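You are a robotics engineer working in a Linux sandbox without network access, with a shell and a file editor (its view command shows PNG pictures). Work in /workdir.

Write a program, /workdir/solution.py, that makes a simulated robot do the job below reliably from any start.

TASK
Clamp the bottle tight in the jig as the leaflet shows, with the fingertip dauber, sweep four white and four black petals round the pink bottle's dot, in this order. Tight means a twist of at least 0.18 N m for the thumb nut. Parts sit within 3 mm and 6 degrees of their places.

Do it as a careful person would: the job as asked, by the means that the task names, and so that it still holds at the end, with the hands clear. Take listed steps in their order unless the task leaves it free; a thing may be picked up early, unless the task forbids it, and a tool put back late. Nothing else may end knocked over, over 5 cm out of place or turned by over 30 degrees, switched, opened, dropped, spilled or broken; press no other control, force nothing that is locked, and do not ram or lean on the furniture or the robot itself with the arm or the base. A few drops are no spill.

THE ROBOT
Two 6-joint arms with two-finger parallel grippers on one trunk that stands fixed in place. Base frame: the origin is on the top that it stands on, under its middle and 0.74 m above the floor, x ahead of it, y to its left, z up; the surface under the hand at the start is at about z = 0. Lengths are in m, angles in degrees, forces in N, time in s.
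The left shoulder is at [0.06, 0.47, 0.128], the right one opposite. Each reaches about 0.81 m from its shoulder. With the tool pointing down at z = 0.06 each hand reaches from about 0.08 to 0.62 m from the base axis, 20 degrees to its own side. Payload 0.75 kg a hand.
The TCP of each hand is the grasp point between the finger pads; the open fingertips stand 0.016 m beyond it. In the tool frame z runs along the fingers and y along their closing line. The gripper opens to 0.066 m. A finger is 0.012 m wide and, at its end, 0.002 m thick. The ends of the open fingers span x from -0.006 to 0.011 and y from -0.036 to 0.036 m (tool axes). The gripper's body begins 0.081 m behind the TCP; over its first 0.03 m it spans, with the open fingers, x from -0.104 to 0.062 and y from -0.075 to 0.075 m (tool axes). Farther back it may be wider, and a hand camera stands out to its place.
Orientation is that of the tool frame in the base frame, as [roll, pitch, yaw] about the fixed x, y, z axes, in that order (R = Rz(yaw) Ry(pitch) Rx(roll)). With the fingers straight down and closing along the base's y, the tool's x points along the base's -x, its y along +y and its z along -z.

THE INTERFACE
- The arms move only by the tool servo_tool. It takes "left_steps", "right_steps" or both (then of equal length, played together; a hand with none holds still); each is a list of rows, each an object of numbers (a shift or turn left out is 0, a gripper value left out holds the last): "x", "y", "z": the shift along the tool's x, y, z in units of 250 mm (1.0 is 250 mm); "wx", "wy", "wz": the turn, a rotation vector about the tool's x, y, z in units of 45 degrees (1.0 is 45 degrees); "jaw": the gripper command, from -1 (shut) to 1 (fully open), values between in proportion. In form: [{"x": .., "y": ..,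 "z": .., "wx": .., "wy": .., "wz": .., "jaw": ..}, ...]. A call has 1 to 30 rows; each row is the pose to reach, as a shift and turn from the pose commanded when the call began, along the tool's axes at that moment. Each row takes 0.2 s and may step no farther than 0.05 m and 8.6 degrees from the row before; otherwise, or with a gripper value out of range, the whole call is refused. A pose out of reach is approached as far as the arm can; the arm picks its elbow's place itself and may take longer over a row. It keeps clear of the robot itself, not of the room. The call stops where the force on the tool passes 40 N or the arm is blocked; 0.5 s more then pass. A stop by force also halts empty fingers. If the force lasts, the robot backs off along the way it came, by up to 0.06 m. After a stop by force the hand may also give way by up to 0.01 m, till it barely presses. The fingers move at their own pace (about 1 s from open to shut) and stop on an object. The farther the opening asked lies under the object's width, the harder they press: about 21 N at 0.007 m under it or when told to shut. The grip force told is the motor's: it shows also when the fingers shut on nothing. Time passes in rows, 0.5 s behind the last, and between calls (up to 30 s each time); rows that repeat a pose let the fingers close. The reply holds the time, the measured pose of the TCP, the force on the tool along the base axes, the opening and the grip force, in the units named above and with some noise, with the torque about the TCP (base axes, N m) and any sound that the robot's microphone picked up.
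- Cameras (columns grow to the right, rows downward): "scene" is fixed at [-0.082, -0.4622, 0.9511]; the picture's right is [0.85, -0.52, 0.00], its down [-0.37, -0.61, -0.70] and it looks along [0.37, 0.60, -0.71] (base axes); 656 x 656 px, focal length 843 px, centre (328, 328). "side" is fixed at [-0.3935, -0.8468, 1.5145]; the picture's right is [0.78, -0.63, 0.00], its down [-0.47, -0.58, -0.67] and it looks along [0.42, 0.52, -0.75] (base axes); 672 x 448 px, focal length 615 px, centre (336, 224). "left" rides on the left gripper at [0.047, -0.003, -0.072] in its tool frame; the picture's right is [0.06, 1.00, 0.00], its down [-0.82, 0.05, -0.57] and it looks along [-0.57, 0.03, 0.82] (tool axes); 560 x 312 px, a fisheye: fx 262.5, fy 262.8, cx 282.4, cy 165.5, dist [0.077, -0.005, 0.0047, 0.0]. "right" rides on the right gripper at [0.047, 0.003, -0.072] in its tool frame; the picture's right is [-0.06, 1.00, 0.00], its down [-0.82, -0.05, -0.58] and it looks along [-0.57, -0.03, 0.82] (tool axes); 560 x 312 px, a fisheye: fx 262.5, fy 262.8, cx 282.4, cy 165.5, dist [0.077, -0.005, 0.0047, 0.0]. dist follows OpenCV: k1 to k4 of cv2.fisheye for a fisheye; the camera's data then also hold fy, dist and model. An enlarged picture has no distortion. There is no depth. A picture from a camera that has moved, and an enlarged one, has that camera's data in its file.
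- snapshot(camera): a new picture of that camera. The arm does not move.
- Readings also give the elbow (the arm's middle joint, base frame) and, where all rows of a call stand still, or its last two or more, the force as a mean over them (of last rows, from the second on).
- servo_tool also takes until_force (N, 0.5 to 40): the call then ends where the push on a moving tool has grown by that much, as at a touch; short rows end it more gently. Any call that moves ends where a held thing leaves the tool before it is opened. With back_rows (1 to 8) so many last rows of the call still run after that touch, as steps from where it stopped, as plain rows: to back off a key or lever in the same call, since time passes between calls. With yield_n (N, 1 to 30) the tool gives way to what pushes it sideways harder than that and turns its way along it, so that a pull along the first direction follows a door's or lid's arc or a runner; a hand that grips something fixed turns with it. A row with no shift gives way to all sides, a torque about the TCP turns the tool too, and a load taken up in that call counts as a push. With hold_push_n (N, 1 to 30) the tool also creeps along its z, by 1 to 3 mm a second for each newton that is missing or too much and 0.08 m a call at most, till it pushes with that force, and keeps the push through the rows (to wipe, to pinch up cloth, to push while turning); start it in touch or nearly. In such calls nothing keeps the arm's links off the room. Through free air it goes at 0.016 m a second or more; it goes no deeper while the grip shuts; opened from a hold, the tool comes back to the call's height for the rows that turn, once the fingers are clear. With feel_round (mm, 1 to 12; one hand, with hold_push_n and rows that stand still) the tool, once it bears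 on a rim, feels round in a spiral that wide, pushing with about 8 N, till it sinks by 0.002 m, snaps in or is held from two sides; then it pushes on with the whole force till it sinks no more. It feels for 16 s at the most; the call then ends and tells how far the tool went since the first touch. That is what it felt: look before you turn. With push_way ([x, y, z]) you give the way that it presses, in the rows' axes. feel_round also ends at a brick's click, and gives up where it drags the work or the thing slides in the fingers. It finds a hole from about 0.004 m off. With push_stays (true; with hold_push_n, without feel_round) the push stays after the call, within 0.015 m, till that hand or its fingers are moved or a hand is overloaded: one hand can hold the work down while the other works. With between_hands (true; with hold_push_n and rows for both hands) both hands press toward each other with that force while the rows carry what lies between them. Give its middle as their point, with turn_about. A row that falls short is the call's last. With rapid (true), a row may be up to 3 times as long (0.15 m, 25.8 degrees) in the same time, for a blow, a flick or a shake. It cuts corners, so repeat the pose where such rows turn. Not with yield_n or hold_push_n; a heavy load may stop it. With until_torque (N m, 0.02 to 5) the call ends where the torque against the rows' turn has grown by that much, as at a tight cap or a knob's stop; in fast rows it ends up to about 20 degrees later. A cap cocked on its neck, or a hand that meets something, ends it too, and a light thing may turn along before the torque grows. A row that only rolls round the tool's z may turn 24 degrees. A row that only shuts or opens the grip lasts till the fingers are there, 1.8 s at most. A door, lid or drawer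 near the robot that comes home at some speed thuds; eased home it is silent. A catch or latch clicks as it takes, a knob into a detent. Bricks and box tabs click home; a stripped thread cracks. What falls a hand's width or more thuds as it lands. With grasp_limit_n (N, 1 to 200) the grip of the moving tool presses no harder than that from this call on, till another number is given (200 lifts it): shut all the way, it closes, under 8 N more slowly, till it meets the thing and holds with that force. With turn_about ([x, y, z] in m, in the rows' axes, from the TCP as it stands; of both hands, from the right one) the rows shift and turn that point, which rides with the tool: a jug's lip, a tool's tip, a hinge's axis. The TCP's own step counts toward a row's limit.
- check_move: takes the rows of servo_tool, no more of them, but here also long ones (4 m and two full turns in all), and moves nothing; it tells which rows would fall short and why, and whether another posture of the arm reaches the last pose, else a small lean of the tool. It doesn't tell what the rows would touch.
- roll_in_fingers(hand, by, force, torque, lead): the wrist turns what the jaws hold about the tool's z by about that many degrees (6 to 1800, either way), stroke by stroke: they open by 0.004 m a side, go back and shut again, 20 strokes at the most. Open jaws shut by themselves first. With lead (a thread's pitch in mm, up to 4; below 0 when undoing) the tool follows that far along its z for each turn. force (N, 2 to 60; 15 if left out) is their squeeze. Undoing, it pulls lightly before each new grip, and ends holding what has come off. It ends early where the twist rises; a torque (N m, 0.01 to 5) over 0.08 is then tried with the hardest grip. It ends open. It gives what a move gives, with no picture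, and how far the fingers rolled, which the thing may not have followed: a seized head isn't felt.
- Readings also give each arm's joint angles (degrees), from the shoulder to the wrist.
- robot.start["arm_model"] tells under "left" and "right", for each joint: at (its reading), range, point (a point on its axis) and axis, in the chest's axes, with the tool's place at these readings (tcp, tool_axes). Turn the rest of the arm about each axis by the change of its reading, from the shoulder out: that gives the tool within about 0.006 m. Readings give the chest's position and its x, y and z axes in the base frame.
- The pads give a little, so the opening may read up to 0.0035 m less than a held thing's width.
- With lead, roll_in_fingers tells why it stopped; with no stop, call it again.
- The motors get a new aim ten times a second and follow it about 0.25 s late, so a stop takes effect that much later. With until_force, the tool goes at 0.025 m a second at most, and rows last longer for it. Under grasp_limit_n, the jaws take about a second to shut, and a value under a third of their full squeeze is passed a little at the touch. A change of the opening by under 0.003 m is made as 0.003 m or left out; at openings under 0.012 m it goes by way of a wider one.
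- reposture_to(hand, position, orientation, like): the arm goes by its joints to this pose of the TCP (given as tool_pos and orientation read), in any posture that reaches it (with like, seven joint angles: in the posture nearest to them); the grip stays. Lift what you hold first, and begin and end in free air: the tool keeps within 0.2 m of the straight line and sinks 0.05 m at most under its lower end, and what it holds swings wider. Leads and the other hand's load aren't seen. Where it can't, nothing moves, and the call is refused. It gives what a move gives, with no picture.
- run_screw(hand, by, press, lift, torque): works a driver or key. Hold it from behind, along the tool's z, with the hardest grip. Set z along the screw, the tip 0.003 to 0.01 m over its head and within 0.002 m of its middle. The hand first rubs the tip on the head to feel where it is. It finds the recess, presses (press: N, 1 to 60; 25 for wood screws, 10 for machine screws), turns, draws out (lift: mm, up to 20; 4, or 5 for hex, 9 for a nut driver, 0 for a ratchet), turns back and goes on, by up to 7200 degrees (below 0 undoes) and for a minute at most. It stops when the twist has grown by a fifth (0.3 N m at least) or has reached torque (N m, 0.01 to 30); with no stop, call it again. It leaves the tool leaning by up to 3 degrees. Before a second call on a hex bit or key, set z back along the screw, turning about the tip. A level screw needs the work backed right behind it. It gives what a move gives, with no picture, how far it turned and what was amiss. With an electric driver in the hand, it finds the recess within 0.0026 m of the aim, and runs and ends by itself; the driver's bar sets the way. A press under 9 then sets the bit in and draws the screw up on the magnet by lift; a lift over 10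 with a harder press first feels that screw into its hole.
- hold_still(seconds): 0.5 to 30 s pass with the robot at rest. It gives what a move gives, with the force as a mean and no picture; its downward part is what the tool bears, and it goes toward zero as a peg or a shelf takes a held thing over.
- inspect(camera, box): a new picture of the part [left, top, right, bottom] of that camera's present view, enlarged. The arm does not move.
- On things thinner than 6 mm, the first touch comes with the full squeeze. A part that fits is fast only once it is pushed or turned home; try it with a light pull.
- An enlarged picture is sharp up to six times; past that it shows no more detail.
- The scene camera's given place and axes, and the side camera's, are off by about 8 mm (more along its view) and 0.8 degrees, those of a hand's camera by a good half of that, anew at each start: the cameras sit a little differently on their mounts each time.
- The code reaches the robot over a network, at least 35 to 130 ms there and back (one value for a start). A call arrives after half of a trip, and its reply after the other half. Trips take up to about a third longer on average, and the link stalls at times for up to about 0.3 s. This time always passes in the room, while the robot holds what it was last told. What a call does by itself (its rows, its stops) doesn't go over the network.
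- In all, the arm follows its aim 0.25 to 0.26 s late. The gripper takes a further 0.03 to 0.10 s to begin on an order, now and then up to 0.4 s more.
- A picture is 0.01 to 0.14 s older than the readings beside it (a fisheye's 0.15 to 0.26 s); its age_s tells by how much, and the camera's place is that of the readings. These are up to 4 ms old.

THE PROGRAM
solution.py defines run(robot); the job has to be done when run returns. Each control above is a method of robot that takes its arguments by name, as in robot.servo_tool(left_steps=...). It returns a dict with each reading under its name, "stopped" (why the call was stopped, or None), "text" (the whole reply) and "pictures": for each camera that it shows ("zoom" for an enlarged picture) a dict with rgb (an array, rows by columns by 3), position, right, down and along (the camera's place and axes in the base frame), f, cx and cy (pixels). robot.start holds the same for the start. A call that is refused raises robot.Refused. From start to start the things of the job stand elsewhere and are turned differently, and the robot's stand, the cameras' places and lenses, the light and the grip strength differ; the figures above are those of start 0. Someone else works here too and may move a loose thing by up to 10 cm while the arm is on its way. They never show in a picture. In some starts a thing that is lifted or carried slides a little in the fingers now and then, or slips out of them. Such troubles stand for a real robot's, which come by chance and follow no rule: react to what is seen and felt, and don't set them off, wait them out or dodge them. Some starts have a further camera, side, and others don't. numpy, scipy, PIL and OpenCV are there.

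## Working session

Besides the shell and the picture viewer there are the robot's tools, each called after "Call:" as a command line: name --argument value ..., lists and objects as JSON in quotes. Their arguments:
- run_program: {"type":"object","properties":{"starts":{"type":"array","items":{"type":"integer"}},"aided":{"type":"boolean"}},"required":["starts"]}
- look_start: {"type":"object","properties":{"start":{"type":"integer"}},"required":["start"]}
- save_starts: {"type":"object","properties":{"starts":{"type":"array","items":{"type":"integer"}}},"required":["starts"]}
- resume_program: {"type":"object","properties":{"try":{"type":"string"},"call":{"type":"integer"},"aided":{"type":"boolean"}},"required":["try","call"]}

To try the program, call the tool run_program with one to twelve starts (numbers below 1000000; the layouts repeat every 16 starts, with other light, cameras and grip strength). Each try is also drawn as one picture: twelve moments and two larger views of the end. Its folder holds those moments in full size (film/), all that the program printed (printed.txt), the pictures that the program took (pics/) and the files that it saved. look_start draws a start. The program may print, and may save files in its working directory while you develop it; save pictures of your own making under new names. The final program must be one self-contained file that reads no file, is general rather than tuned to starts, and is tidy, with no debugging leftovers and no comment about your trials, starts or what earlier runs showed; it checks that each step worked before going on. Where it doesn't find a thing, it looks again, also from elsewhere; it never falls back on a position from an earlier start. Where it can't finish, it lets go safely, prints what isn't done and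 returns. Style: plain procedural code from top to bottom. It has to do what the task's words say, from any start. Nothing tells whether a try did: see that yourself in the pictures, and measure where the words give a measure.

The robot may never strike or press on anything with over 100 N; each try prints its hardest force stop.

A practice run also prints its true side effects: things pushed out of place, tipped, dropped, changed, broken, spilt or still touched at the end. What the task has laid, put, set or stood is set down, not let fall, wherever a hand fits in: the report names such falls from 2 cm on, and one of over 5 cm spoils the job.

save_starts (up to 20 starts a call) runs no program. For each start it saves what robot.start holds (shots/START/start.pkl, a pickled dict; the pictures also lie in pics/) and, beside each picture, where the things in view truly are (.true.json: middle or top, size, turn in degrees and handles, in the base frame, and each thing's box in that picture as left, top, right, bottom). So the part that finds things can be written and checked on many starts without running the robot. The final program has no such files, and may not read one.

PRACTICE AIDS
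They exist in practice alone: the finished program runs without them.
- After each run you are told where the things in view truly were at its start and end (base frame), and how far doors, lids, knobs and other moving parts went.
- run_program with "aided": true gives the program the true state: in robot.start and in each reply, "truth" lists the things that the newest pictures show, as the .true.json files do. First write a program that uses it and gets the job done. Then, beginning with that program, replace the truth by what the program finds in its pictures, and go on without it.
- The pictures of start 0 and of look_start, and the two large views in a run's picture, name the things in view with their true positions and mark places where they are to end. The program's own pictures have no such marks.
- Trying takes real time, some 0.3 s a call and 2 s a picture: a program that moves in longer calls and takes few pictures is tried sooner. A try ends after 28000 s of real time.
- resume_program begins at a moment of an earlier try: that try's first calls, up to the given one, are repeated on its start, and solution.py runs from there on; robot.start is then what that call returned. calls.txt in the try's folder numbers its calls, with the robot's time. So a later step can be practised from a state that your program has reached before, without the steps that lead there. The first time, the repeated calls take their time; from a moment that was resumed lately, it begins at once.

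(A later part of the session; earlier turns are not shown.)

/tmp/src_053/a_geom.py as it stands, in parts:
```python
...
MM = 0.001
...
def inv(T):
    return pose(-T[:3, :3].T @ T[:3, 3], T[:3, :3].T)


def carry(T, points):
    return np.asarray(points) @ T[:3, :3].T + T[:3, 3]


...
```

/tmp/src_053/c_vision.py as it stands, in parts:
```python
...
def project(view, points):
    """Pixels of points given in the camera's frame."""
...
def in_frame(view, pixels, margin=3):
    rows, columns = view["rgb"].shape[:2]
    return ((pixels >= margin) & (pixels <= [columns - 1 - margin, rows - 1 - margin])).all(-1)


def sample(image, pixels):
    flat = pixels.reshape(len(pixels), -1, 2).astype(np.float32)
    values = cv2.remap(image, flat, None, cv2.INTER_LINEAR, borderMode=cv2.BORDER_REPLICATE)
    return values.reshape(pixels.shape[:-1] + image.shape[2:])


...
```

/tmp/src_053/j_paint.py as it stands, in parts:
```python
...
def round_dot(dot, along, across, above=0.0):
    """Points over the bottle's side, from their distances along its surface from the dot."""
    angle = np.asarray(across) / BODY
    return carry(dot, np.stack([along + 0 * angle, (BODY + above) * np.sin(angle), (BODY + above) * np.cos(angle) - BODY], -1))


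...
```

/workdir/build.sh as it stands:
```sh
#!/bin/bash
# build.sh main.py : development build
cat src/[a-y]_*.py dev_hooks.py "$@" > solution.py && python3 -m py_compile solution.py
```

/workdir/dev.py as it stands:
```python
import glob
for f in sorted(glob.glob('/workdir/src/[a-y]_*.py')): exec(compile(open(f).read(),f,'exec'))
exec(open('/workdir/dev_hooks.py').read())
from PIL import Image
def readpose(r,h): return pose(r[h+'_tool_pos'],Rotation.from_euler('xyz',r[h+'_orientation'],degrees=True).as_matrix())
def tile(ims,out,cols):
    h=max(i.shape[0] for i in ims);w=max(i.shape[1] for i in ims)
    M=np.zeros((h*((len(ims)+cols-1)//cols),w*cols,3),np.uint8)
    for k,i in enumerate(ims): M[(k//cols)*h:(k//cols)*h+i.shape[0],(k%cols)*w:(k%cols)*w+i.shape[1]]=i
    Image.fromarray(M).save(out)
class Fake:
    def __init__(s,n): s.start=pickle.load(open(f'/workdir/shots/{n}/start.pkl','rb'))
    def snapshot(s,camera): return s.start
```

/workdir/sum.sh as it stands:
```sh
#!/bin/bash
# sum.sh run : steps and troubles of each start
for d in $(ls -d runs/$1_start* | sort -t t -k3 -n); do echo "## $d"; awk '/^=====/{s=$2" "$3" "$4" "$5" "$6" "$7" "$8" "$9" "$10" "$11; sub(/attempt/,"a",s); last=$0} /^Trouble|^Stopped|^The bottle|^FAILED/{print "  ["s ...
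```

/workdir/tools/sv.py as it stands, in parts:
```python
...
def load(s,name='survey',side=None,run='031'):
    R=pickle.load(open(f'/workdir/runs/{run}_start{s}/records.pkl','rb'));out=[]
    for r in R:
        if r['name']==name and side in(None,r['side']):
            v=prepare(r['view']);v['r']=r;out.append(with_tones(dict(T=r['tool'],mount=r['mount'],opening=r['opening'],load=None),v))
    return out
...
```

Call:
run_program --starts '[28,29,30,31,32,33,34,35,36,37,38,39]'

```text
start 28: the program ran to its end; ended at 1782 s after 1407 calls; force stops 0; side effects: none; picture: runs/053_start28/film.png
truly, at the start (base frame, m): bottle saddle middle [0.423, 0.564, 0.023], turned -116.0 degrees; end stop middle [0.43, 0.485, 0.043], turned -90.0 degrees; bottle saddle middle [0.259, 0.381, 0.023], turned -17.0 degrees; end stop middle [0.43, 0.385, 0.043], turned -90.0 degrees; neck rest middle [0.351, 0.299, 0.037], turned -112.0 degrees; clamp bar middle [0.316, 0.535, 0.007], turned -94.0 degrees; pink bottle middle [0.43, 0.1, 0.04], turned 0.0 degrees; thumb nut middle [0.258, 0.476, 0.009], turned 143.0 degrees; thumb nut middle [0.354, 0.102, 0.009], turned -43.0 degrees; fingertip dauber middle [0.432, -0.125, 0.05], turned -90.0 degrees; drying rack middle [0.28, -0.285, 0.014], turned -90.0 degrees; resin palette middle [0.424, -0.28, 0.008], turned 89.0 degrees; drying rack leaflet middle [0.624, -0.335, 0.133], turned -90.0 degrees
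truly, at the end (base frame, m): bottle saddle middle [0.275, 0.095, 0.029], turned -90.0 degrees; end stop middle [0.275, -0.045, 0.045], turned -90.0 degrees; bottle saddle middle [0.275, 0.005, 0.029], turned 90.0 degrees; end stop middle [0.275, 0.264, 0.045], turned -90.0 degrees; neck rest middle [0.275, 0.201, 0.055], turned -90.0 degrees; clamp bar middle [0.275, 0.201, 0.099], turned -90.0 degrees; pink bottle middle [0.275, 0.111, 0.073], turned 0.0 degrees; thumb nut middle [0.239, 0.2, 0.115], turned 44.0 degrees; thumb nut middle [0.311, 0.2, 0.115], turned 92.0 degrees; fingertip dauber middle [0.431, -0.125, 0.05], turned -90.0 degrees; drying rack middle [0.28, -0.285, 0.014], turned -90.0 degrees; resin palette middle [0.426, -0.276, 0.008], turned 91.0 degrees; drying rack leaflet middle [0.624, -0.335, 0.133], turned -90.0 degrees

start 29: the program ran to its end; ended at 1613 s after 1258 calls; force stops 0; side effects: none; picture: runs/053_start29/film.png
truly, at the start (base frame, m): bottle saddle middle [0.11, 0.187, 0.023], turned 165.0 degrees; end stop middle [0.43, 0.485, 0.043], turned -90.0 degrees; bottle saddle middle [0.357, 0.26, 0.023], turned -4.0 degrees; end stop middle [0.43, 0.385, 0.043], turned -90.0 degrees; neck rest middle [0.228, 0.434, 0.037], turned -103.0 degrees; clamp bar middle [0.27, 0.537, 0.007], turned 31.0 degrees; pink bottle middle [0.43, 0.1, 0.04], turned 0.0 degrees; thumb nut middle [0.494, 0.538, 0.009], turned -174.0 degrees; thumb nut middle [0.453, 0.289, 0.009], turned 67.0 degrees; fingertip dauber middle [0.432, -0.125, 0.05], turned -90.0 degrees; drying rack middle [0.28, -0.285, 0.014], turned -90.0 degrees; resin palette middle [0.417, -0.27, 0.008], turned 94.0 degrees; drying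 rack leaflet middle [0.624, -0.335, 0.133], turned -90.0 degrees
truly, at the end (base frame, m): bottle saddle middle [0.275, 0.005, 0.029], turned -90.0 degrees; end stop middle [0.275, -0.045, 0.045], turned -90.0 degrees; bottle saddle middle [0.275, 0.095, 0.029], turned 90.0 degrees; end stop middle [0.275, 0.264, 0.045], turned -90.0 degrees; neck rest middle [0.275, 0.2, 0.055], turned -90.0 degrees; clamp bar middle [0.276, 0.2, 0.099], turned 90.0 degrees; pink bottle middle [0.275, 0.11, 0.073], turned 0.0 degrees; thumb nut middle [0.239, 0.2, 0.115], turned -142.0 degrees; thumb nut middle [0.311, 0.2, 0.115], turned 108.0 degrees; fingertip dauber middle [0.429, -0.127, 0.05], turned -91.0 degrees; drying rack middle [0.28, -0.285, 0.014], turned -90.0 degrees; resin palette middle [0.419, -0.267, 0.008], turned 95.0 degrees; drying rack leaflet middle [0.624, -0.335, 0.133], turned -90.0 degrees

start 30: the program ran to its end; ended at 1931 s after 1545 calls; force stops 0; side effects: none; picture: runs/053_start30/film.png
truly, at the start (base frame, m): bottle saddle middle [0.374, 0.563, 0.023], turned 175.0 degrees; end stop middle [0.43, 0.485, 0.043], turned -90.0 degrees; bottle saddle middle [0.321, 0.336, 0.023], turned -122.0 degrees; end stop middle [0.43, 0.385, 0.043], turned -90.0 degrees; neck rest middle [0.329, 0.439, 0.037], turned -63.0 degrees; clamp bar middle [0.147, 0.301, 0.007], turned -86.0 degrees; pink bottle middle [0.43, 0.1, 0.04], turned 0.0 degrees; thumb nut middle [0.235, 0.531, 0.009], turned -94.0 degrees; thumb nut middle [0.426, 0.565, 0.009], turned -12.0 degrees; fingertip dauber middle [0.432, -0.125, 0.05], turned -90.0 degrees; drying rack middle [0.28, -0.285, 0.014], turned -90.0 degrees; resin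 palette middle [0.425, -0.259, 0.008], turned 97.0 degrees; drying rack leaflet middle [0.624, -0.335, 0.133], turned -90.0 degrees
truly, at the end (base frame, m): bottle saddle middle [0.275, 0.095, 0.029], turned -90.0 degrees; end stop middle [0.275, -0.045, 0.045], turned -90.0 degrees; bottle saddle middle [0.275, 0.005, 0.029], turned -90.0 degrees; end stop middle [0.275, 0.264, 0.045], turned -90.0 degrees; neck rest middle [0.275, 0.2, 0.055], turned -90.0 degrees; clamp bar middle [0.276, 0.2, 0.099], turned -90.0 degrees; pink bottle middle [0.275, 0.111, 0.073], turned 0.0 degrees; thumb nut middle [0.239, 0.2, 0.115], turned 144.0 degrees; thumb nut middle [0.311, 0.2, 0.115], turned 16.0 degrees; fingertip dauber middle [0.432, -0.125, 0.05], turned -92.0 degrees; drying rack middle [0.28, -0.285, 0.014], turned -90.0 degrees; resin palette middle [0.428, -0.256, 0.008], turned 96.0 degrees; drying rack leaflet middle [0.624, -0.335, 0.133], turned -90.0 degrees

start 31: the program ran to its end; ended at 1801 s after 1435 calls; force stops 0; side effects: none; picture: runs/053_start31/film.png
truly, at the start (base frame, m): bottle saddle middle [0.345, 0.256, 0.023], turned 168.0 degrees; end stop middle [0.43, 0.485, 0.043], turned -90.0 degrees; bottle saddle middle [0.457, 0.28, 0.023], turned 78.0 degrees; end stop middle [0.43, 0.385, 0.043], turned -90.0 degrees; neck rest middle [0.331, 0.415, 0.037], turned 21.0 degrees; clamp bar middle [0.282, 0.515, 0.007], turned -75.0 degrees; pink bottle middle [0.43, 0.1, 0.04], turned 0.0 degrees; thumb nut middle [0.142, 0.289, 0.009], turned 105.0 degrees; thumb nut middle [0.246, 0.407, 0.009], turned 159.0 degrees; fingertip dauber middle [0.432, -0.125, 0.05], turned -90.0 degrees; drying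 rack middle [0.28, -0.285, 0.014], turned -90.0 degrees; resin palette middle [0.451, -0.26, 0.008], turned 92.0 degrees; drying rack leaflet middle [0.624, -0.335, 0.133], turned -90.0 degrees
truly, at the end (base frame, m): bottle saddle middle [0.275, 0.095, 0.029], turned -90.0 degrees; end stop middle [0.275, -0.046, 0.045], turned -90.0 degrees; bottle saddle middle [0.275, 0.005, 0.029], turned 90.0 degrees; end stop middle [0.275, 0.264, 0.045], turned -91.0 degrees; neck rest middle [0.274, 0.2, 0.055], turned 91.0 degrees; clamp bar middle [0.276, 0.2, 0.099], turned -90.0 degrees; pink bottle middle [0.275, 0.11, 0.073], turned 0.0 degrees; thumb nut middle [0.311, 0.2, 0.115], turned -178.0 degrees; thumb nut middle [0.239, 0.2, 0.115], turned 46.0 degrees; fingertip dauber middle [0.428, -0.127, 0.05], turned -90.0 degrees; drying rack middle [0.28, -0.285, 0.014], turned -90.0 degrees; resin palette middle [0.456, -0.257, 0.008], turned 92.0 degrees; drying rack leaflet middle [0.624, -0.335, 0.133], turned -90.0 degrees

start 32: the program ran to its end; ended at 1745 s after 1363 calls; force stops 0; side effects: none; picture: runs/053_start32/film.png
truly, at the start (base frame, m): bottle saddle middle [0.499, 0.213, 0.023], turned 6.0 degrees; end stop middle [0.43, 0.485, 0.043], turned -90.0 degrees; bottle saddle middle [0.304, 0.399, 0.023], turned 152.0 degrees; end stop middle [0.43, 0.385, 0.043], turned -90.0 degrees; neck rest middle [0.177, 0.31, 0.037], turned -140.0 degrees; clamp bar middle [0.203, 0.471, 0.007], turned 158.0 degrees; pink bottle middle [0.43, 0.1, 0.04], turned 0.0 degrees; thumb nut middle [0.361, 0.246, 0.009], turned -58.0 degrees; thumb nut middle [0.463, 0.581, 0.009], turned -14.0 degrees; fingertip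 dauber middle [0.432, -0.125, 0.05], turned -90.0 degrees; drying rack middle [0.28, -0.285, 0.014], turned -90.0 degrees; resin palette middle [0.445, -0.273, 0.008], turned 82.0 degrees; drying rack leaflet middle [0.624, -0.335, 0.133], turned -90.0 degrees
truly, at the end (base frame, m): bottle saddle middle [0.275, 0.095, 0.029], turned 90.0 degrees; end stop middle [0.275, -0.044, 0.045], turned -90.0 degrees; bottle saddle middle [0.275, 0.005, 0.029], turned 90.0 degrees; end stop middle [0.275, 0.264, 0.045], turned -90.0 degrees; neck rest middle [0.274, 0.2, 0.055], turned 89.0 degrees; clamp bar middle [0.274, 0.199, 0.099], turned 90.0 degrees; pink bottle middle [0.275, 0.109, 0.073], turned 0.0 degrees; thumb nut middle [0.239, 0.2, 0.115], turned -145.0 degrees; thumb nut middle [0.311, 0.2, 0.115], turned 35.0 degrees; fingertip dauber middle [0.432, -0.127, 0.05], turned -90.0 degrees; drying rack middle [0.28, -0.285, 0.014], turned -90.0 degrees; resin palette middle [0.45, -0.271, 0.008], turned 82.0 degrees; drying rack leaflet middle [0.624, -0.335, 0.133], turned -90.0 degrees

start 33: the program ran to its end; ended at 1783 s after 1327 calls; force stops 0; side effects: none; picture: runs/053_start33/film.png
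truly, at the start (base frame, m): bottle saddle middle [0.369, 0.304, 0.023], turned 68.0 degrees; end stop middle [0.43, 0.485, 0.043], turned -90.0 degrees; bottle saddle middle [0.31, 0.461, 0.023], turned -38.0 degrees; end stop middle [0.43, 0.385, 0.043], turned -90.0 degrees; neck rest middle [0.462, 0.56, 0.037], turned -70.0 degrees; clamp bar middle [0.126, 0.354, 0.007], turned 116.0 degrees; pink bottle middle [0.43, 0.1, 0.04], turned 0.0 degrees; thumb nut middle [0.347, 0.161, 0.009], turned 160.0 degrees; thumb nut middle [0.326, 0.555, 0.009], turned -57.0 degrees; fingertip dauber middle [0.432, -0.125, 0.05], turned -90.0 degrees; drying rack middle [0.28, -0.285, 0.014], turned -90.0 degrees; resin palette middle [0.461, -0.279, 0.008], turned 85.0 degrees; drying rack leaflet middle [0.624, -0.335, 0.133], turned -90.0 degrees; jig leaflet middle [0.61, 0.12, 0.133], turned -93.0 degrees
truly, at the end (base frame, m): bottle saddle middle [0.275, 0.005, 0.029], turned 90.0 degrees; end stop middle [0.275, -0.045, 0.045], turned -90.0 degrees; bottle saddle middle [0.275, 0.095, 0.029], turned -90.0 degrees; end stop middle [0.275, 0.264, 0.045], turned -90.0 degrees; neck rest middle [0.275, 0.199, 0.055], turned -90.0 degrees; clamp bar middle [0.276, 0.199, 0.099], turned -90.0 degrees; pink bottle middle [0.275, 0.111, 0.073], turned 0.0 degrees; thumb nut middle [0.311, 0.2, 0.115], turned -121.0 degrees; thumb nut middle [0.239, 0.2, 0.115], turned -82.0 degrees; fingertip dauber middle [0.431, -0.125, 0.05], turned -91.0 degrees; drying rack middle [0.28, -0.285, 0.014], turned -90.0 degrees; resin palette middle [0.465, -0.276, 0.008], turned 85.0 degrees; drying rack leaflet middle [0.624, -0.335, 0.133], turned -90.0 degrees; jig leaflet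 middle [0.61, 0.12, 0.133], turned -93.0 degrees

start 34: the program ran to its end; ended at 1634 s after 1335 calls; force stops 0; side effects: none; picture: runs/053_start34/film.png
truly, at the start (base frame, m): bottle saddle middle [0.284, 0.468, 0.023], turned 129.0 degrees; end stop middle [0.43, 0.485, 0.043], turned -90.0 degrees; bottle saddle middle [0.357, 0.154, 0.023], turned 157.0 degrees; end stop middle [0.43, 0.385, 0.043], turned -90.0 degrees; neck rest middle [0.202, 0.376, 0.037], turned 78.0 degrees; clamp bar middle [0.388, 0.556, 0.007], turned -24.0 degrees; pink bottle middle [0.43, 0.1, 0.04], turned 0.0 degrees; thumb nut middle [0.339, 0.364, 0.009], turned 77.0 degrees; thumb nut middle [0.318, 0.53, 0.009], turned -18.0 degrees; fingertip dauber middle [0.432, -0.125, 0.05], turned -90.0 degrees; drying rack middle [0.28, -0.285, 0.014], turned -90.0 degrees; resin palette middle [0.442, -0.254, 0.008], turned 99.0 degrees; jig leaflet middle [0.634, 0.118, 0.133], turned -90.0 degrees; drying rack leaflet middle [0.624, -0.335, 0.133], turned -90.0 degrees
truly, at the end (base frame, m): bottle saddle middle [0.275, 0.005, 0.029], turned 90.0 degrees; end stop middle [0.275, -0.044, 0.045], turned -90.0 degrees; bottle saddle middle [0.275, 0.095, 0.029], turned 90.0 degrees; end stop middle [0.275, 0.264, 0.045], turned -90.0 degrees; neck rest middle [0.274, 0.2, 0.055], turned 89.0 degrees; clamp bar middle [0.275, 0.2, 0.099], turned 90.0 degrees; pink bottle middle [0.275, 0.112, 0.073], turned 0.0 degrees; thumb nut middle [0.239, 0.2, 0.115], turned 48.0 degrees; thumb nut middle [0.311, 0.2, 0.115], turned -89.0 degrees; fingertip dauber middle [0.432, -0.124, 0.05], turned -91.0 degrees; drying rack middle [0.28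, -0.285, 0.014], turned -90.0 degrees; resin palette middle [0.443, -0.253, 0.008], turned 101.0 degrees; jig leaflet middle [0.634, 0.118, 0.133], turned -90.0 degrees; drying rack leaflet middle [0.624, -0.335, 0.133], turned -90.0 degrees

start 35: the program ran to its end; ended at 1628 s after 1315 calls; force stops 0; side effects: none; picture: runs/053_start35/film.png
truly, at the start (base frame, m): bottle saddle middle [0.354, 0.31, 0.023], turned -164.0 degrees; end stop middle [0.43, 0.485, 0.043], turned -90.0 degrees; bottle saddle middle [0.395, 0.562, 0.023], turned 116.0 degrees; end stop middle [0.43, 0.385, 0.043], turned -90.0 degrees; neck rest middle [0.314, 0.436, 0.037], turned -29.0 degrees; clamp bar middle [0.291, 0.521, 0.007], turned 86.0 degrees; pink bottle middle [0.43, 0.1, 0.04], turned 0.0 degrees; thumb nut middle [0.157, 0.269, 0.009], turned -81.0 degrees; thumb nut middle [0.168, 0.352, 0.009], turned 146.0 degrees; fingertip dauber middle [0.432, -0.125, 0.05], turned -90.0 degrees; drying rack middle [0.28, -0.285, 0.014], turned -90.0 degrees; resin palette middle [0.42, -0.23, 0.008], turned 93.0 degrees; drying rack leaflet middle [0.624, -0.335, 0.133], turned -90.0 degrees
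truly, at the end (base frame, m): bottle saddle middle [0.275, 0.005, 0.029], turned -90.0 degrees; end stop middle [0.275, -0.045, 0.045], turned -90.0 degrees; bottle saddle middle [0.275, 0.095, 0.029], turned 90.0 degrees; end stop middle [0.275, 0.264, 0.045], turned -90.0 degrees; neck rest middle [0.276, 0.199, 0.055], turned -90.0 degrees; clamp bar middle [0.276, 0.201, 0.099], turned 90.0 degrees; pink bottle middle [0.275, 0.11, 0.073], turned 0.0 degrees; thumb nut middle [0.239, 0.2, 0.115], turned -110.0 degrees; thumb nut middle [0.311, 0.2, 0.115], turned 92.0 degrees; fingertip dauber middle [0.431, -0.127, 0.05], turned -90.0 degrees; drying rack middle [0.28, -0.285, 0.014], turned -90.0 degrees; resin palette middle [0.424, -0.226, 0.008], turned 93.0 degrees; drying rack leaflet middle [0.624, -0.335, 0.133], turned -90.0 degrees

start 36: the program ran to its end; ended at 2136 s after 1613 calls; force stops 0; side effects: none; picture: runs/053_start36/film.png
truly, at the start (base frame, m): bottle saddle middle [0.3, 0.547, 0.023], turned 85.0 degrees; end stop middle [0.43, 0.485, 0.043], turned -90.0 degrees; bottle saddle middle [0.339, 0.398, 0.023], turned -89.0 degrees; end stop middle [0.43, 0.385, 0.043], turned -90.0 degrees; neck rest middle [0.199, 0.275, 0.037], turned -33.0 degrees; clamp bar middle [0.213, 0.516, 0.007], turned 153.0 degrees; pink bottle middle [0.43, 0.1, 0.04], turned 0.0 degrees; thumb nut middle [0.337, 0.442, 0.009], turned -75.0 degrees; thumb nut middle [0.153, 0.356, 0.009], turned -85.0 degrees; fingertip dauber middle [0.432, -0.125, 0.05], turned -90.0 degrees; drying rack middle [0.28, -0.285, 0.014], turned -90.0 degrees; resin palette middle [0.426, -0.295, 0.008], turned 81.0 degrees; drying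 rack leaflet middle [0.624, -0.335, 0.133], turned -90.0 degrees; jig leaflet middle [0.623, 0.153, 0.133], turned -87.0 degrees
truly, at the end (base frame, m): bottle saddle middle [0.275, 0.095, 0.029], turned 90.0 degrees; end stop middle [0.275, -0.045, 0.045], turned -90.0 degrees; bottle saddle middle [0.275, 0.005, 0.029], turned -90.0 degrees; end stop middle [0.275, 0.264, 0.045], turned -90.0 degrees; neck rest middle [0.275, 0.199, 0.055], turned 90.0 degrees; clamp bar middle [0.276, 0.2, 0.099], turned 90.0 degrees; pink bottle middle [0.275, 0.112, 0.073], turned 0.0 degrees; thumb nut middle [0.239, 0.2, 0.115], turned -110.0 degrees; thumb nut middle [0.311, 0.2, 0.115], turned -91.0 degrees; fingertip dauber middle [0.431, -0.124, 0.05], turned -91.0 degrees; drying rack middle [0.28, -0.285, 0.014], turned -90.0 degrees; resin palette middle [0.43, -0.291, 0.008], turned 81.0 degrees; drying rack leaflet middle [0.624, -0.335, 0.133], turned -90.0 degrees; jig leaflet middle [0.623, 0.153, 0.133], turned -87.0 degrees

start 37: the program ran to its end; ended at 2018 s after 1459 calls; force stops 0; side effects: none; picture: runs/053_start37/film.png
truly, at the start (base frame, m): bottle saddle middle [0.105, 0.258, 0.023], turned 15.0 degrees; end stop middle [0.43, 0.485, 0.043], turned -90.0 degrees; bottle saddle middle [0.44, 0.57, 0.023], turned -126.0 degrees; end stop middle [0.43, 0.385, 0.043], turned -90.0 degrees; neck rest middle [0.283, 0.346, 0.037], turned 71.0 degrees; clamp bar middle [0.232, 0.46, 0.007], turned -83.0 degrees; pink bottle middle [0.43, 0.1, 0.04], turned 0.0 degrees; thumb nut middle [0.358, 0.274, 0.009], turned -19.0 degrees; thumb nut middle [0.234, 0.58, 0.009], turned -96.0 degrees; fingertip dauber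 middle [0.432, -0.125, 0.05], turned -90.0 degrees; drying rack middle [0.28, -0.285, 0.014], turned -90.0 degrees; drying rack leaflet middle [0.624, -0.335, 0.133], turned -90.0 degrees; resin palette middle [0.442, -0.235, 0.008], turned 77.0 degrees
truly, at the end (base frame, m): bottle saddle middle [0.275, 0.005, 0.029], turned 90.0 degrees; end stop middle [0.275, -0.045, 0.045], turned -90.0 degrees; bottle saddle middle [0.275, 0.095, 0.029], turned -90.0 degrees; end stop middle [0.275, 0.264, 0.045], turned -90.0 degrees; neck rest middle [0.276, 0.2, 0.055], turned 90.0 degrees; clamp bar middle [0.275, 0.199, 0.099], turned -90.0 degrees; pink bottle middle [0.275, 0.111, 0.073], turned 0.0 degrees; thumb nut middle [0.239, 0.2, 0.115], turned -127.0 degrees; thumb nut middle [0.311, 0.2, 0.115], turned -89.0 degrees; fingertip dauber middle [0.432, -0.124, 0.05], turned -93.0 degrees; drying rack middle [0.28, -0.285, 0.014], turned -90.0 degrees; drying rack leaflet middle [0.624, -0.335, 0.133], turned -90.0 degrees; resin palette middle [0.446, -0.231, 0.008], turned 77.0 degrees

start 38: the program ran to its end; ended at 1888 s after 1451 calls; force stops 0; side effects: none; picture: runs/053_start38/film.png
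truly, at the start (base frame, m): bottle saddle middle [0.435, 0.574, 0.023], turned -80.0 degrees; end stop middle [0.43, 0.485, 0.043], turned -90.0 degrees; bottle saddle middle [0.305, 0.396, 0.023], turned 165.0 degrees; end stop middle [0.43, 0.385, 0.043], turned -90.0 degrees; neck rest middle [0.223, 0.45, 0.037], turned -35.0 degrees; clamp bar middle [0.325, 0.564, 0.007], turned -82.0 degrees; pink bottle middle [0.43, 0.1, 0.04], turned 0.0 degrees; thumb nut middle [0.295, 0.502, 0.009], turned 156.0 degrees; thumb nut middle [0.109, 0.269, 0.009], turned 45.0 degrees; fingertip dauber middle [0.432, -0.125, 0.05], turned -90.0 degrees; drying rack middle [0.28, -0.285, 0.014], turned -90.0 degrees; drying rack leaflet middle [0.624, -0.335, 0.133], turned -90.0 degrees; resin palette middle [0.456, -0.229, 0.008], turned 98.0 degrees
truly, at the end (base frame, m): bottle saddle middle [0.275, 0.095, 0.029], turned -90.0 degrees; end stop middle [0.275, -0.045, 0.045], turned -90.0 degrees; bottle saddle middle [0.275, 0.005, 0.029], turned 90.0 degrees; end stop middle [0.275, 0.264, 0.045], turned -90.0 degrees; neck rest middle [0.276, 0.199, 0.055], turned 90.0 degrees; clamp bar middle [0.276, 0.199, 0.099], turned 90.0 degrees; pink bottle middle [0.275, 0.111, 0.073], turned 0.0 degrees; thumb nut middle [0.239, 0.2, 0.115], turned 83.0 degrees; thumb nut middle [0.311, 0.2, 0.115], turned 104.0 degrees; fingertip dauber middle [0.43, -0.123, 0.05], turned -93.0 degrees; drying rack middle [0.28, -0.285, 0.014], turned -90.0 degrees; drying rack leaflet middle [0.624, -0.335, 0.133], turned -90.0 degrees; resin palette middle [0.46, -0.226, 0.008], turned 98.0 degrees

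start 39: the program ran to its end; ended at 1693 s after 1371 calls; force stops 0; side effects: none; picture: runs/053_start39/film.png
truly, at the start (base frame, m): bottle saddle middle [0.32, 0.441, 0.023], turned 58.0 degrees; end stop middle [0.43, 0.485, 0.043], turned -90.0 degrees; bottle saddle middle [0.219, 0.518, 0.023], turned 6.0 degrees; end stop middle [0.43, 0.385, 0.043], turned -90.0 degrees; neck rest middle [0.122, 0.347, 0.037], turned 133.0 degrees; clamp bar middle [0.502, 0.534, 0.007], turned -178.0 degrees; pink bottle middle [0.43, 0.1, 0.04], turned 0.0 degrees; thumb nut middle [0.22, 0.357, 0.009], turned -105.0 degrees; thumb nut middle [0.167, 0.181, 0.009], turned 65.0 degrees; fingertip dauber middle [0.432, -0.125, 0.05], turned -90.0 degrees; drying rack middle [0.28, -0.285, 0.014], turned -90.0 degrees; drying rack leaflet middle [0.624, -0.335, 0.133], turned -90.0 degrees; resin palette middle [0.462, -0.232, 0.008], turned 90.0 degrees
truly, at the end (base frame, m): bottle saddle middle [0.275, 0.005, 0.029], turned 90.0 degrees; end stop middle [0.275, -0.044, 0.045], turned -90.0 degrees; bottle saddle middle [0.275, 0.095, 0.029], turned -90.0 degrees; end stop middle [0.275, 0.264, 0.045], turned -90.0 degrees; neck rest middle [0.275, 0.2, 0.055], turned 90.0 degrees; clamp bar middle [0.276, 0.201, 0.099], turned -90.0 degrees; pink bottle middle [0.275, 0.112, 0.073], turned 0.0 degrees; thumb nut middle [0.239, 0.2, 0.115], turned -142.0 degrees; thumb nut middle [0.311, 0.2, 0.115], turned 142.0 degrees; fingertip dauber middle [0.432, -0.125, 0.05], turned -92.0 degrees; drying rack middle [0.28, -0.285, 0.014], turned -90.0 degrees; drying rack leaflet middle [0.624, -0.335, 0.133], turned -90.0 degrees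; resin palette middle [0.464, -0.23, 0.008], turned 91.0 degrees
```

```bash
cd /workdir && ./sum.sh 053; grep -c hardly runs/053_start*/log.txt; cat /tmp/t5.py; cat tools/unroll.py; python3 /tmp/t5.py runs/053_start*
```

```text
## runs/053_start28
  [14 fit_part thumb nut (-36, 90, 113) 10 a 0] Trouble: the thumb nut is not where it was
  [32 go_home a 0 call 1406 t 1776.8  ] The bottle is clamped and the petals are painted.
  ===== END call 1407 t 1781.8
## runs/053_start29
  [30 go_home a 0 call 1257 t 1608.2  ] The bottle is clamped and the petals are painted.
  ===== END call 1258 t 1613.3
## runs/053_start30
  [14 fit_part thumb nut (-36, 90, 113) 10 a 0] Trouble: the thumb nut is not where it was
  [32 go_home a 0 call 1544 t 1923.8  ] The bottle is clamped and the petals are painted.
  ===== END call 1545 t 1930.5
## runs/053_start31
  [31 go_home a 0 call 1434 t 1795.6  ] The bottle is clamped and the petals are painted.
  ===== END call 1435 t 1801.0
## runs/053_start32
  [31 go_home a 0 call 1362 t 1739.8  ] The bottle is clamped and the petals are painted.
  ===== END call 1363 t 1745.2
## runs/053_start33
  [9 fit_part end stop (0, -154, 6.0) 12 a 0] Trouble: the end stop does not sit right
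  [31 go_home a 0 call 1326 t 1777.6  ] The bottle is clamped and the petals are painted.
  ===== END call 1327 t 1782.7
## runs/053_start34
  [31 go_home a 0 call 1334 t 1628.8  ] The bottle is clamped and the petals are painted.
  ===== END call 1335 t 1634.0
## runs/053_start35
  [30 go_home a 0 call 1314 t 1622.5  ] The bottle is clamped and the petals are painted.
  ===== END call 1315 t 1628.2
## runs/053_start36
  [9 fit_part end stop (0, -154, 6.0) 12 a 0] Trouble: the end stop does not sit right
  [14 fit_part clamp bar (0, 90, 92) 31 a 0] Trouble: the clamp bar is not where it was
  [34 go_home a 0 call 1612 t 2129.0  ] The bottle is clamped and the petals are painted.
  ===== END call 1613 t 2136.2
## runs/053_start37
  [16 fit_part thumb nut (36, 90, 113) 10 a 0] Trouble: there is no room to take the thumb nut
  [32 go_home a 0 call 1458 t 2011.6  ] The bottle is clamped and the petals are painted.
  ===== END call 1459 t 2017.7
## runs/053_start38
  [30 go_home a 0 call 1450 t 1881.1  ] The bottle is clamped and the petals are painted.
  ===== END call 1451 t 1887.5
## runs/053_start39
  [30 go_home a 0 call 1370 t 1687.7  ] The bottle is clamped and the petals are painted.
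  ===== END call 1371 t 1692.9
runs/053_start28/log.txt:1
runs/053_start29/log.txt:0
runs/053_start30/log.txt:0
runs/053_start31/log.txt:1
runs/053_start32/log.txt:1
runs/053_start33/log.txt:0
runs/053_start34/log.txt:1
runs/053_start35/log.txt:0
runs/053_start36/log.txt:2
runs/053_start37/log.txt:1
runs/053_start38/log.txt:0
runs/053_start39/log.txt:0
import sys
exec(open('/workdir/dev.py').read())
ims=[]
for d in sys.argv[1:]:
    R=[r for r in pickle.load(open(d+'/records.pkl','rb')) if r['name']=='w']
    if not R: continue
    r=R[-1];v=r['view'];cam=r['tool']@r['mount'];dot=r['dot']
    a,b=np.meshgrid(np.arange(-28,28,.2)*MM,np.arange(-28,28,.2)*MM)
    px=project(v,carry(inv(cam),round_dot(dot,-b,-a)))
    im=sample(v['rgb'],px);im[~in_frame(v,px,0)]=0;im=im.copy()
    for q in(10,19): cv2.circle(im,(140,140),q*5,(0,255,0),1,cv2.LINE_AA)
    cv2.putText(im,d.split('/')[-1],(4,14),0,0.45,(0,0,255),1)
    ims.append(im)
tile(ims,'/tmp/m.png',5)
import sys
exec(open('/workdir/dev.py').read())
R=pickle.load(open(sys.argv[1]+'/records.pkl','rb'))
ims=[]
for r in R:
    if r['name']!=(sys.argv[2] if len(sys.argv)>2 else 'z'): continue
    v=r['view'];cam=r['tool']@r['mount'];dot=r['dot']
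    a,b=np.meshgrid(np.arange(-30,30,.25)*MM,np.arange(-50,50,.25)*MM)
    px=project(v,carry(inv(cam),round_dot(dot,-b,-a)))
    im=sample(v['rgb'],px);im[~in_frame(v,px,0)]=0;im=im.copy()
    g=im.astype(float).mean(-1);m=(np.hypot(a,b)<.012);w=np.clip(np.percentile(g[m],85)*.8-g,0,None)*m
    print(len(ims),(w*-b).sum()/w.sum()/MM,(w*-a).sum()/w.sum()/MM)
    for q in(10,19): cv2.circle(im,(120,200),q*4,(0,255,0),1,cv2.LINE_AA)
    ims.append(im)
tile(ims,'/tmp/m.png',5)
```

View /tmp/m.png

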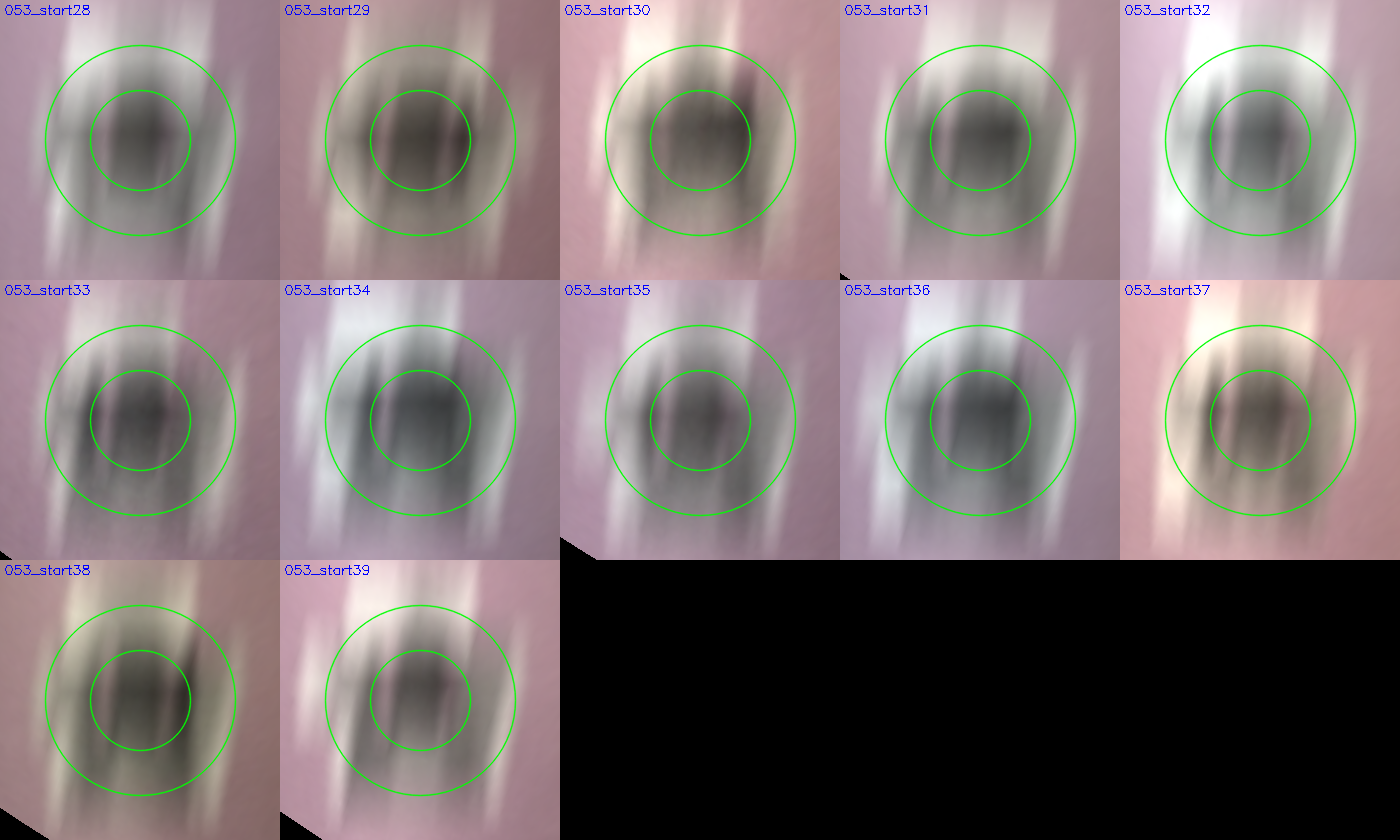

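```bash
cd /workdir && for s in 28 29 30 31 32 33 34 35 36 37 38 39; do echo "## $s"; grep -E '^===== .* paint_petal|petal change|hardly' runs/053_start$s/log.txt | awk '/^=====/{printf "%s %s %s %s: ", $4,$6,$7,$8; next} {print}' | cut -c1-130 | grep -v '^white.*1.25: XX'; done | grep -B2 -A0 -E 'hardly|1\.6:' | head -70
```

```text
white 5 -95 1.25: petal change [0.03 0.24 0.16 0.18] [-0.01 -0.12 -0.1  -0.1 ]
white 175 275 1.25: petal change [0.02 0.23 0.12 0.01] [-0.01 -0.12 -0.06 -0.01]
white 175 275 1.6: petal change [-0.   -0.01  0.01  0.06] [-0.   -0.   -0.02 -0.03]
A white petal is swept, but hardly shows.
--
white 175 275 1.25: petal change [-0.    0.22  0.14  0.08] [ 0.   -0.11 -0.08 -0.05]
black -50 50 1.25: petal change [ 0.07 -0.01  0.01  0.05] [-0.01  0.   -0.01 -0.  ]
black -50 50 1.6: petal change [-0.07 -0.09 -0.2  -0.16] [ 0.02  0.   -0.    0.02]
--
white 185 85 1.25: petal change [0.26 0.25 0.1  0.04] [-0.13 -0.13 -0.09 -0.05]
white 5 -95 1.25: petal change [0.02 0.03 0.14 0.19] [-0.   -0.02 -0.08 -0.11]
white 5 -95 1.6: petal change [ 0.03  0.22  0.01 -0.03] [-0.01 -0.1  -0.01  0.01]
A white petal is swept, but hardly shows.
--
white -5 95 1.25: petal change [0.2  0.17 0.18 0.18] [-0.11 -0.1  -0.11 -0.11]
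white 185 85 1.25: petal change [0.26 0.23 0.09 0.04] [-0.12 -0.12 -0.06 -0.03]
white 185 85 1.6: petal change [0.03 0.03 0.02 0.02] [ 0.   -0.   -0.   -0.01]
A white petal is swept, but hardly shows.
--
white 175 275 1.25: petal change [0.22 0.25 0.16 0.1 ] [-0.1  -0.13 -0.08 -0.05]
black -50 50 1.25: petal change [ 0.03 -0.   -0.03  0.01] [ 0.02 -0.01 -0.   -0.01]
black -50 50 1.6: petal change [-0.01 -0.04 -0.08 -0.02] [ 0.01  0.01 -0.    0.  ]
A black petal is swept, but hardly shows.
--
white 185 85 1.25: petal change [0.28 0.31 0.15 0.09] [-0.12 -0.13 -0.08 -0.04]
white 5 -95 1.25: petal change [0.03 0.04 0.15 0.2 ] [-0.   -0.02 -0.09 -0.12]
white 5 -95 1.6: petal change [ 0.01 -0.01 -0.01 -0.02] [ 0.  0.  0. -0.]
A white petal is swept, but hardly shows.
white 175 275 1.25: petal change [0.22 0.26 0.17 0.09] [-0.11 -0.14 -0.09 -0.05]
black -50 50 1.25: petal change [ 0.   -0.03 -0.03  0.02] [ 0.01 -0.   -0.   -0.  ]
black -50 50 1.6: petal change [ 0.   -0.02 -0.1  -0.03] [ 0.01 -0.   -0.    0.  ]
A black petal is swept, but hardly shows.
--
white 185 85 1.25: petal change [0.28 0.3  0.15 0.09] [-0.12 -0.14 -0.1  -0.07]
white 5 -95 1.25: petal change [0.03 0.02 0.14 0.19] [ 0.   -0.   -0.08 -0.11]
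white 5 -95 1.6: petal change [ 0.02  0.24 -0.02 -0.02] [-0.   -0.11 -0.    0.  ]
A white petal is swept, but hardly shows.
```

```bash
cd /workdir && cat > /tmp/t13.py <<'E'
import sys
exec(open('/workdir/dev.py').read())
R=[r for r in pickle.load(open(sys.argv[1]+'/records.pkl','rb')) if r['name']=='w']
ims=[];U=[]
for r in R:
    v=r['view'];cam=r['tool']@r['mount'];dot=r['dot']
    a,b=np.meshgrid(np.arange(-28,28,.3)*MM,np.arange(-45,45,.3)*MM)
    px=project(v,carry(inv(cam),round_dot(dot,-b,-a)))
    im=sample(v['rgb'],px);im[~in_frame(v,px,0)]=0;U.append(im.copy())
def ann(im):
    im=im.copy()
    for q in(10,19): cv2.circle(im,(93,150),int(q/.3),(0,255,0),1,cv2.LINE_AA)
    return im
top=[ann(U[0])]+[ann(u) for u in U[1::2]]
bot=[ann(U[0]*0)]+[ann(np.clip(128+2.5*(b.astype(float)-a),0,255).astype(np.uint8)) for a,b in zip(U[0::2],U[1::2])]
n=len(top);h=(n+1)//2
rows=[top[:h],bot[:h],top[h:]+[top[0]*0]*(2*h-n),bot[h:]+[top[0]*0]*(2*h-n)]
cv2.imwrite('/tmp/m.png',np.vstack([np.hstack(r) for r in rows])[...,::-1])
E
python3 /tmp/t13.py runs/053_start36; grep -E '^===== .* paint_petal' runs/053_start36/log.txt | cut -c1-60
```

```text
===== 23 paint_petal white 15.8 -5 95 1.25 attempt 0 call 87
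===== 24 paint_petal white 15.8 185 85 1.25 attempt 0 call 9
===== 25 paint_petal white 15.8 5 -95 1.25 attempt 0 call 98
===== 26 paint_petal white 15.8 5 -95 1.6 attempt 0 call 103
===== 27 paint_petal white 15.8 175 275 1.25 attempt 0 call 
===== 28 paint_petal black 13.3 -50 50 1.25 attempt 0 call 1
===== 29 paint_petal black 13.3 -50 50 1.6 attempt 0 call 12
===== 30 paint_petal black 13.3 130 230 1.25 attempt 0 call 
===== 31 paint_petal black 13.3 140 40 1.25 attempt 0 call 1
===== 32 paint_petal black 13.3 220 320 1.25 attempt 0 call 
```

View /tmp/m.png

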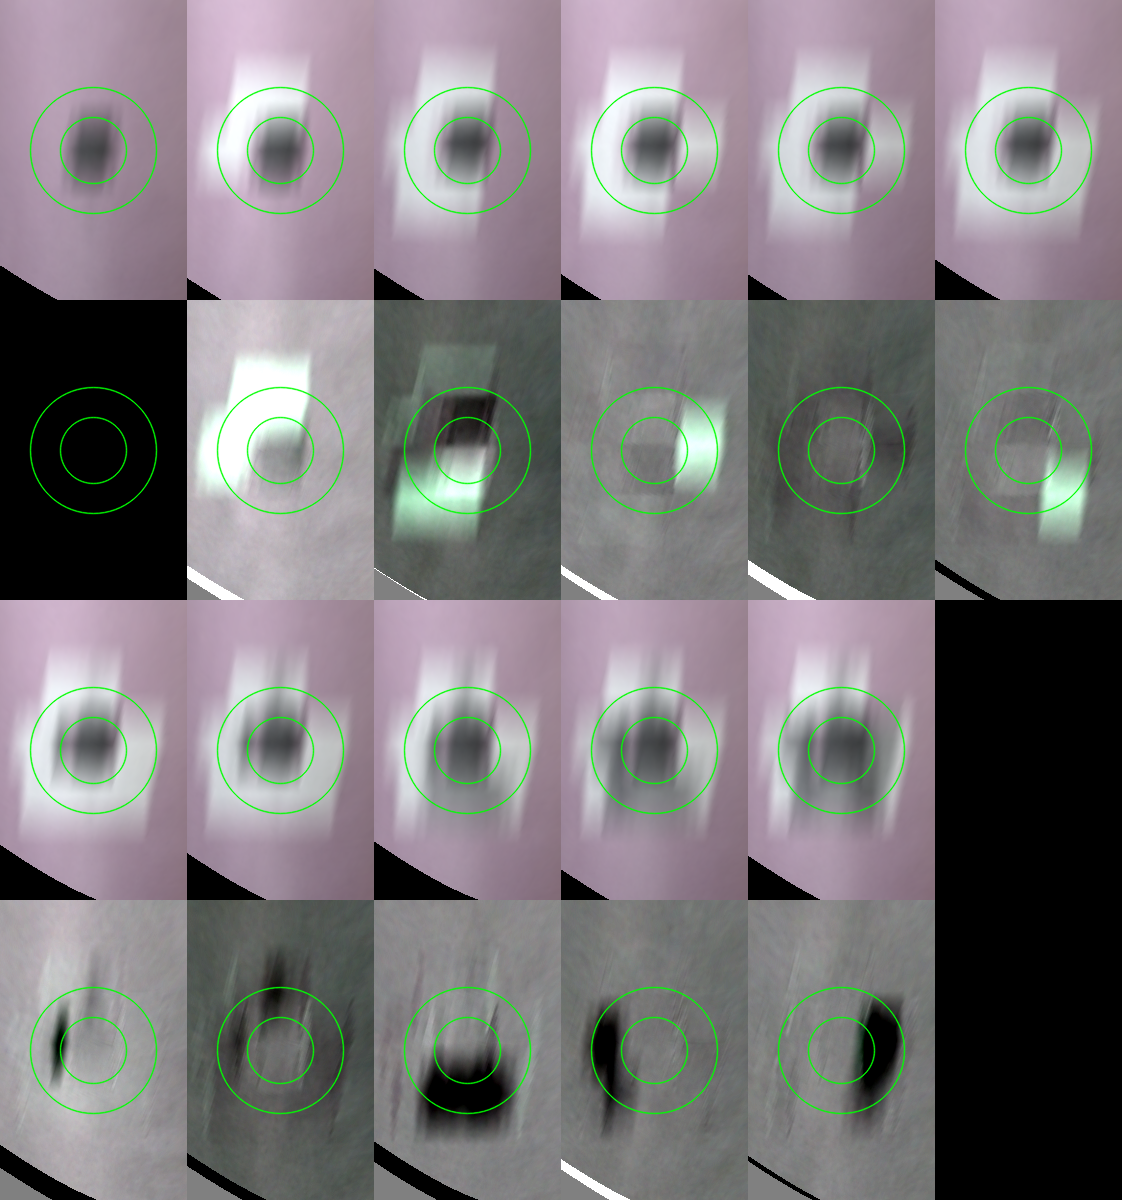

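```bash
cd /workdir && ls pics | head -40; for s in 28 29 30 31 32 33 34 35 36 37 38 39; do grep -E '^DOT|^dot by' runs/053_start$s/log.txt | tr '\n' ' '; echo; done; cat dev.py | head -40
```

```text
dot by [ 0.01 -1.01] darkness 0.3271747 DOT [  1.01 -54.99 108.29   1.27   1.27  89.99] 
dot by [-0.68 -1.34] darkness 0.34004265 DOT [  1.34 -55.68 108.27   1.69   1.69  89.99] 
dot by [-1.44 -1.19] darkness 0.3514891 DOT [  1.19 -56.44 108.28   1.49   1.49  89.99] 
dot by [-1.23 -1.38] darkness 0.3520181 DOT [  1.38 -56.23 108.27   1.73   1.73  89.99] 
dot by [-1.63 -0.45] darkness 0.32622132 DOT [  0.45 -56.63 108.3    0.57   0.57  90.  ] 
dot by [-0.64 -0.33] darkness 0.34745994 DOT [  0.33 -55.64 108.3    0.42   0.42  90.  ] 
dot by [-0.77 -0.41] darkness 0.35165554 DOT [  0.41 -55.77 108.3    0.52   0.52  90.  ] 
dot by [-0.9  -0.93] darkness 0.32002056 DOT [  0.93 -55.9  108.29   1.17   1.17  89.99] 
dot by [-0.61 -0.78] darkness 0.3518815 DOT [  0.78 -55.61 108.29   0.98   0.98  90.  ] 
dot by [-0.86 -0.7 ] darkness 0.35372648 DOT [  0.7  -55.86 108.29   0.88   0.88  90.  ] 
dot by [-0.26 -0.69] darkness 0.34786615 DOT [  0.69 -55.26 108.29   0.87   0.87  90.  ] 
dot by [-1.21 -0.45] darkness 0.35529876 DOT [  0.45 -56.21 108.3    0.57   0.57  90.  ] 
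import glob
for f in sorted(glob.glob('/workdir/src/[a-y]_*.py')): exec(compile(open(f).read(),f,'exec'))
exec(open('/workdir/dev_hooks.py').read())
from PIL import Image
def readpose(r,h): return pose(r[h+'_tool_pos'],Rotation.from_euler('xyz',r[h+'_orientation'],degrees=True).as_matrix())
def tile(ims,out,cols):
    h=max(i.shape[0] for i in ims);w=max(i.shape[1] for i in ims)
    M=np.zeros((h*((len(ims)+cols-1)//cols),w*cols,3),np.uint8)
    for k,i in enumerate(ims): M[(k//cols)*h:(k//cols)*h+i.shape[0],(k%cols)*w:(k%cols)*w+i.shape[1]]=i
    Image.fromarray(M).save(out)
class Fake:
    def __init__(s,n): s.start=pickle.load(open(f'/workdir/shots/{n}/start.pkl','rb'))
    def snapshot(s,camera): return s.start
```

```bash
cd /workdir && cat > /tmp/x6.py <<'E'

def run(robot):
    for cam,box in (('scene',[325,115,455,245]),('scene',[440,300,560,420]),('scene',[400,365,500,465])):
        im=robot.inspect(camera=cam,box=box)['pictures']['zoom']['rgb']
        cv2.imwrite('z_%d.png'%box[0],im[...,::-1])
E
./build.sh tools/common.py /tmp/x6.py; ls -la pics runs | head -30
```

```text
pics:
total 8
drwxr-xr-x 2 agent agent 4096 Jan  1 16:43 .
drwxr-xr-x 9 agent agent 4096 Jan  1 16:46 ..

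runs:
total 964
drwxr-xr-x 140 agent agent  4096 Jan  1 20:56 .
drwxr-xr-x   9 agent agent  4096 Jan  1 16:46 ..
drwxr-xr-x   3 agent agent  4096 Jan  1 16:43 001_start0
drwxr-xr-x   2 agent agent  4096 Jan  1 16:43 003_start0
drwxr-xr-x   2 agent agent  4096 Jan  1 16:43 004_start0
drwxr-xr-x   2 agent agent  4096 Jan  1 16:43 004_start3
drwxr-xr-x   2 agent agent  4096 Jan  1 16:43 004_start5
drwxr-xr-x   2 agent agent  4096 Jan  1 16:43 005_start0
drwxr-xr-x   2 agent agent  4096 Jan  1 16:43 005_start1
drwxr-xr-x   2 agent agent  4096 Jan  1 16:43 006_start0
drwxr-xr-x   2 agent agent  4096 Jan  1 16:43 006_start1
drwxr-xr-x   2 agent agent  4096 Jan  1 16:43 007_start0
drwxr-xr-x   2 agent agent  4096 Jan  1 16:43 007_start2
drwxr-xr-x   2 agent agent  4096 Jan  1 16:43 008_start0
drwxr-xr-x   2 agent agent  4096 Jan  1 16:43 008_start2
drwxr-xr-x   2 agent agent  4096 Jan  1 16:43 009_start0
drwxr-xr-x   2 agent agent  4096 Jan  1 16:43 009_start7
drwxr-xr-x   2 agent agent  4096 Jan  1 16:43 010_start0
drwxr-xr-x   2 agent agent  4096 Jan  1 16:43 011_start0
drwxr-xr-x   2 agent agent  4096 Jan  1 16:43 012_start0
drwxr-xr-x   2 agent agent  4096 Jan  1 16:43 013_start0
drwxr-xr-x   2 agent agent  4096 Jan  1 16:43 014_start0
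drwxr-xr-x   2 agent agent  4096 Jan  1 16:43 015_start0
```

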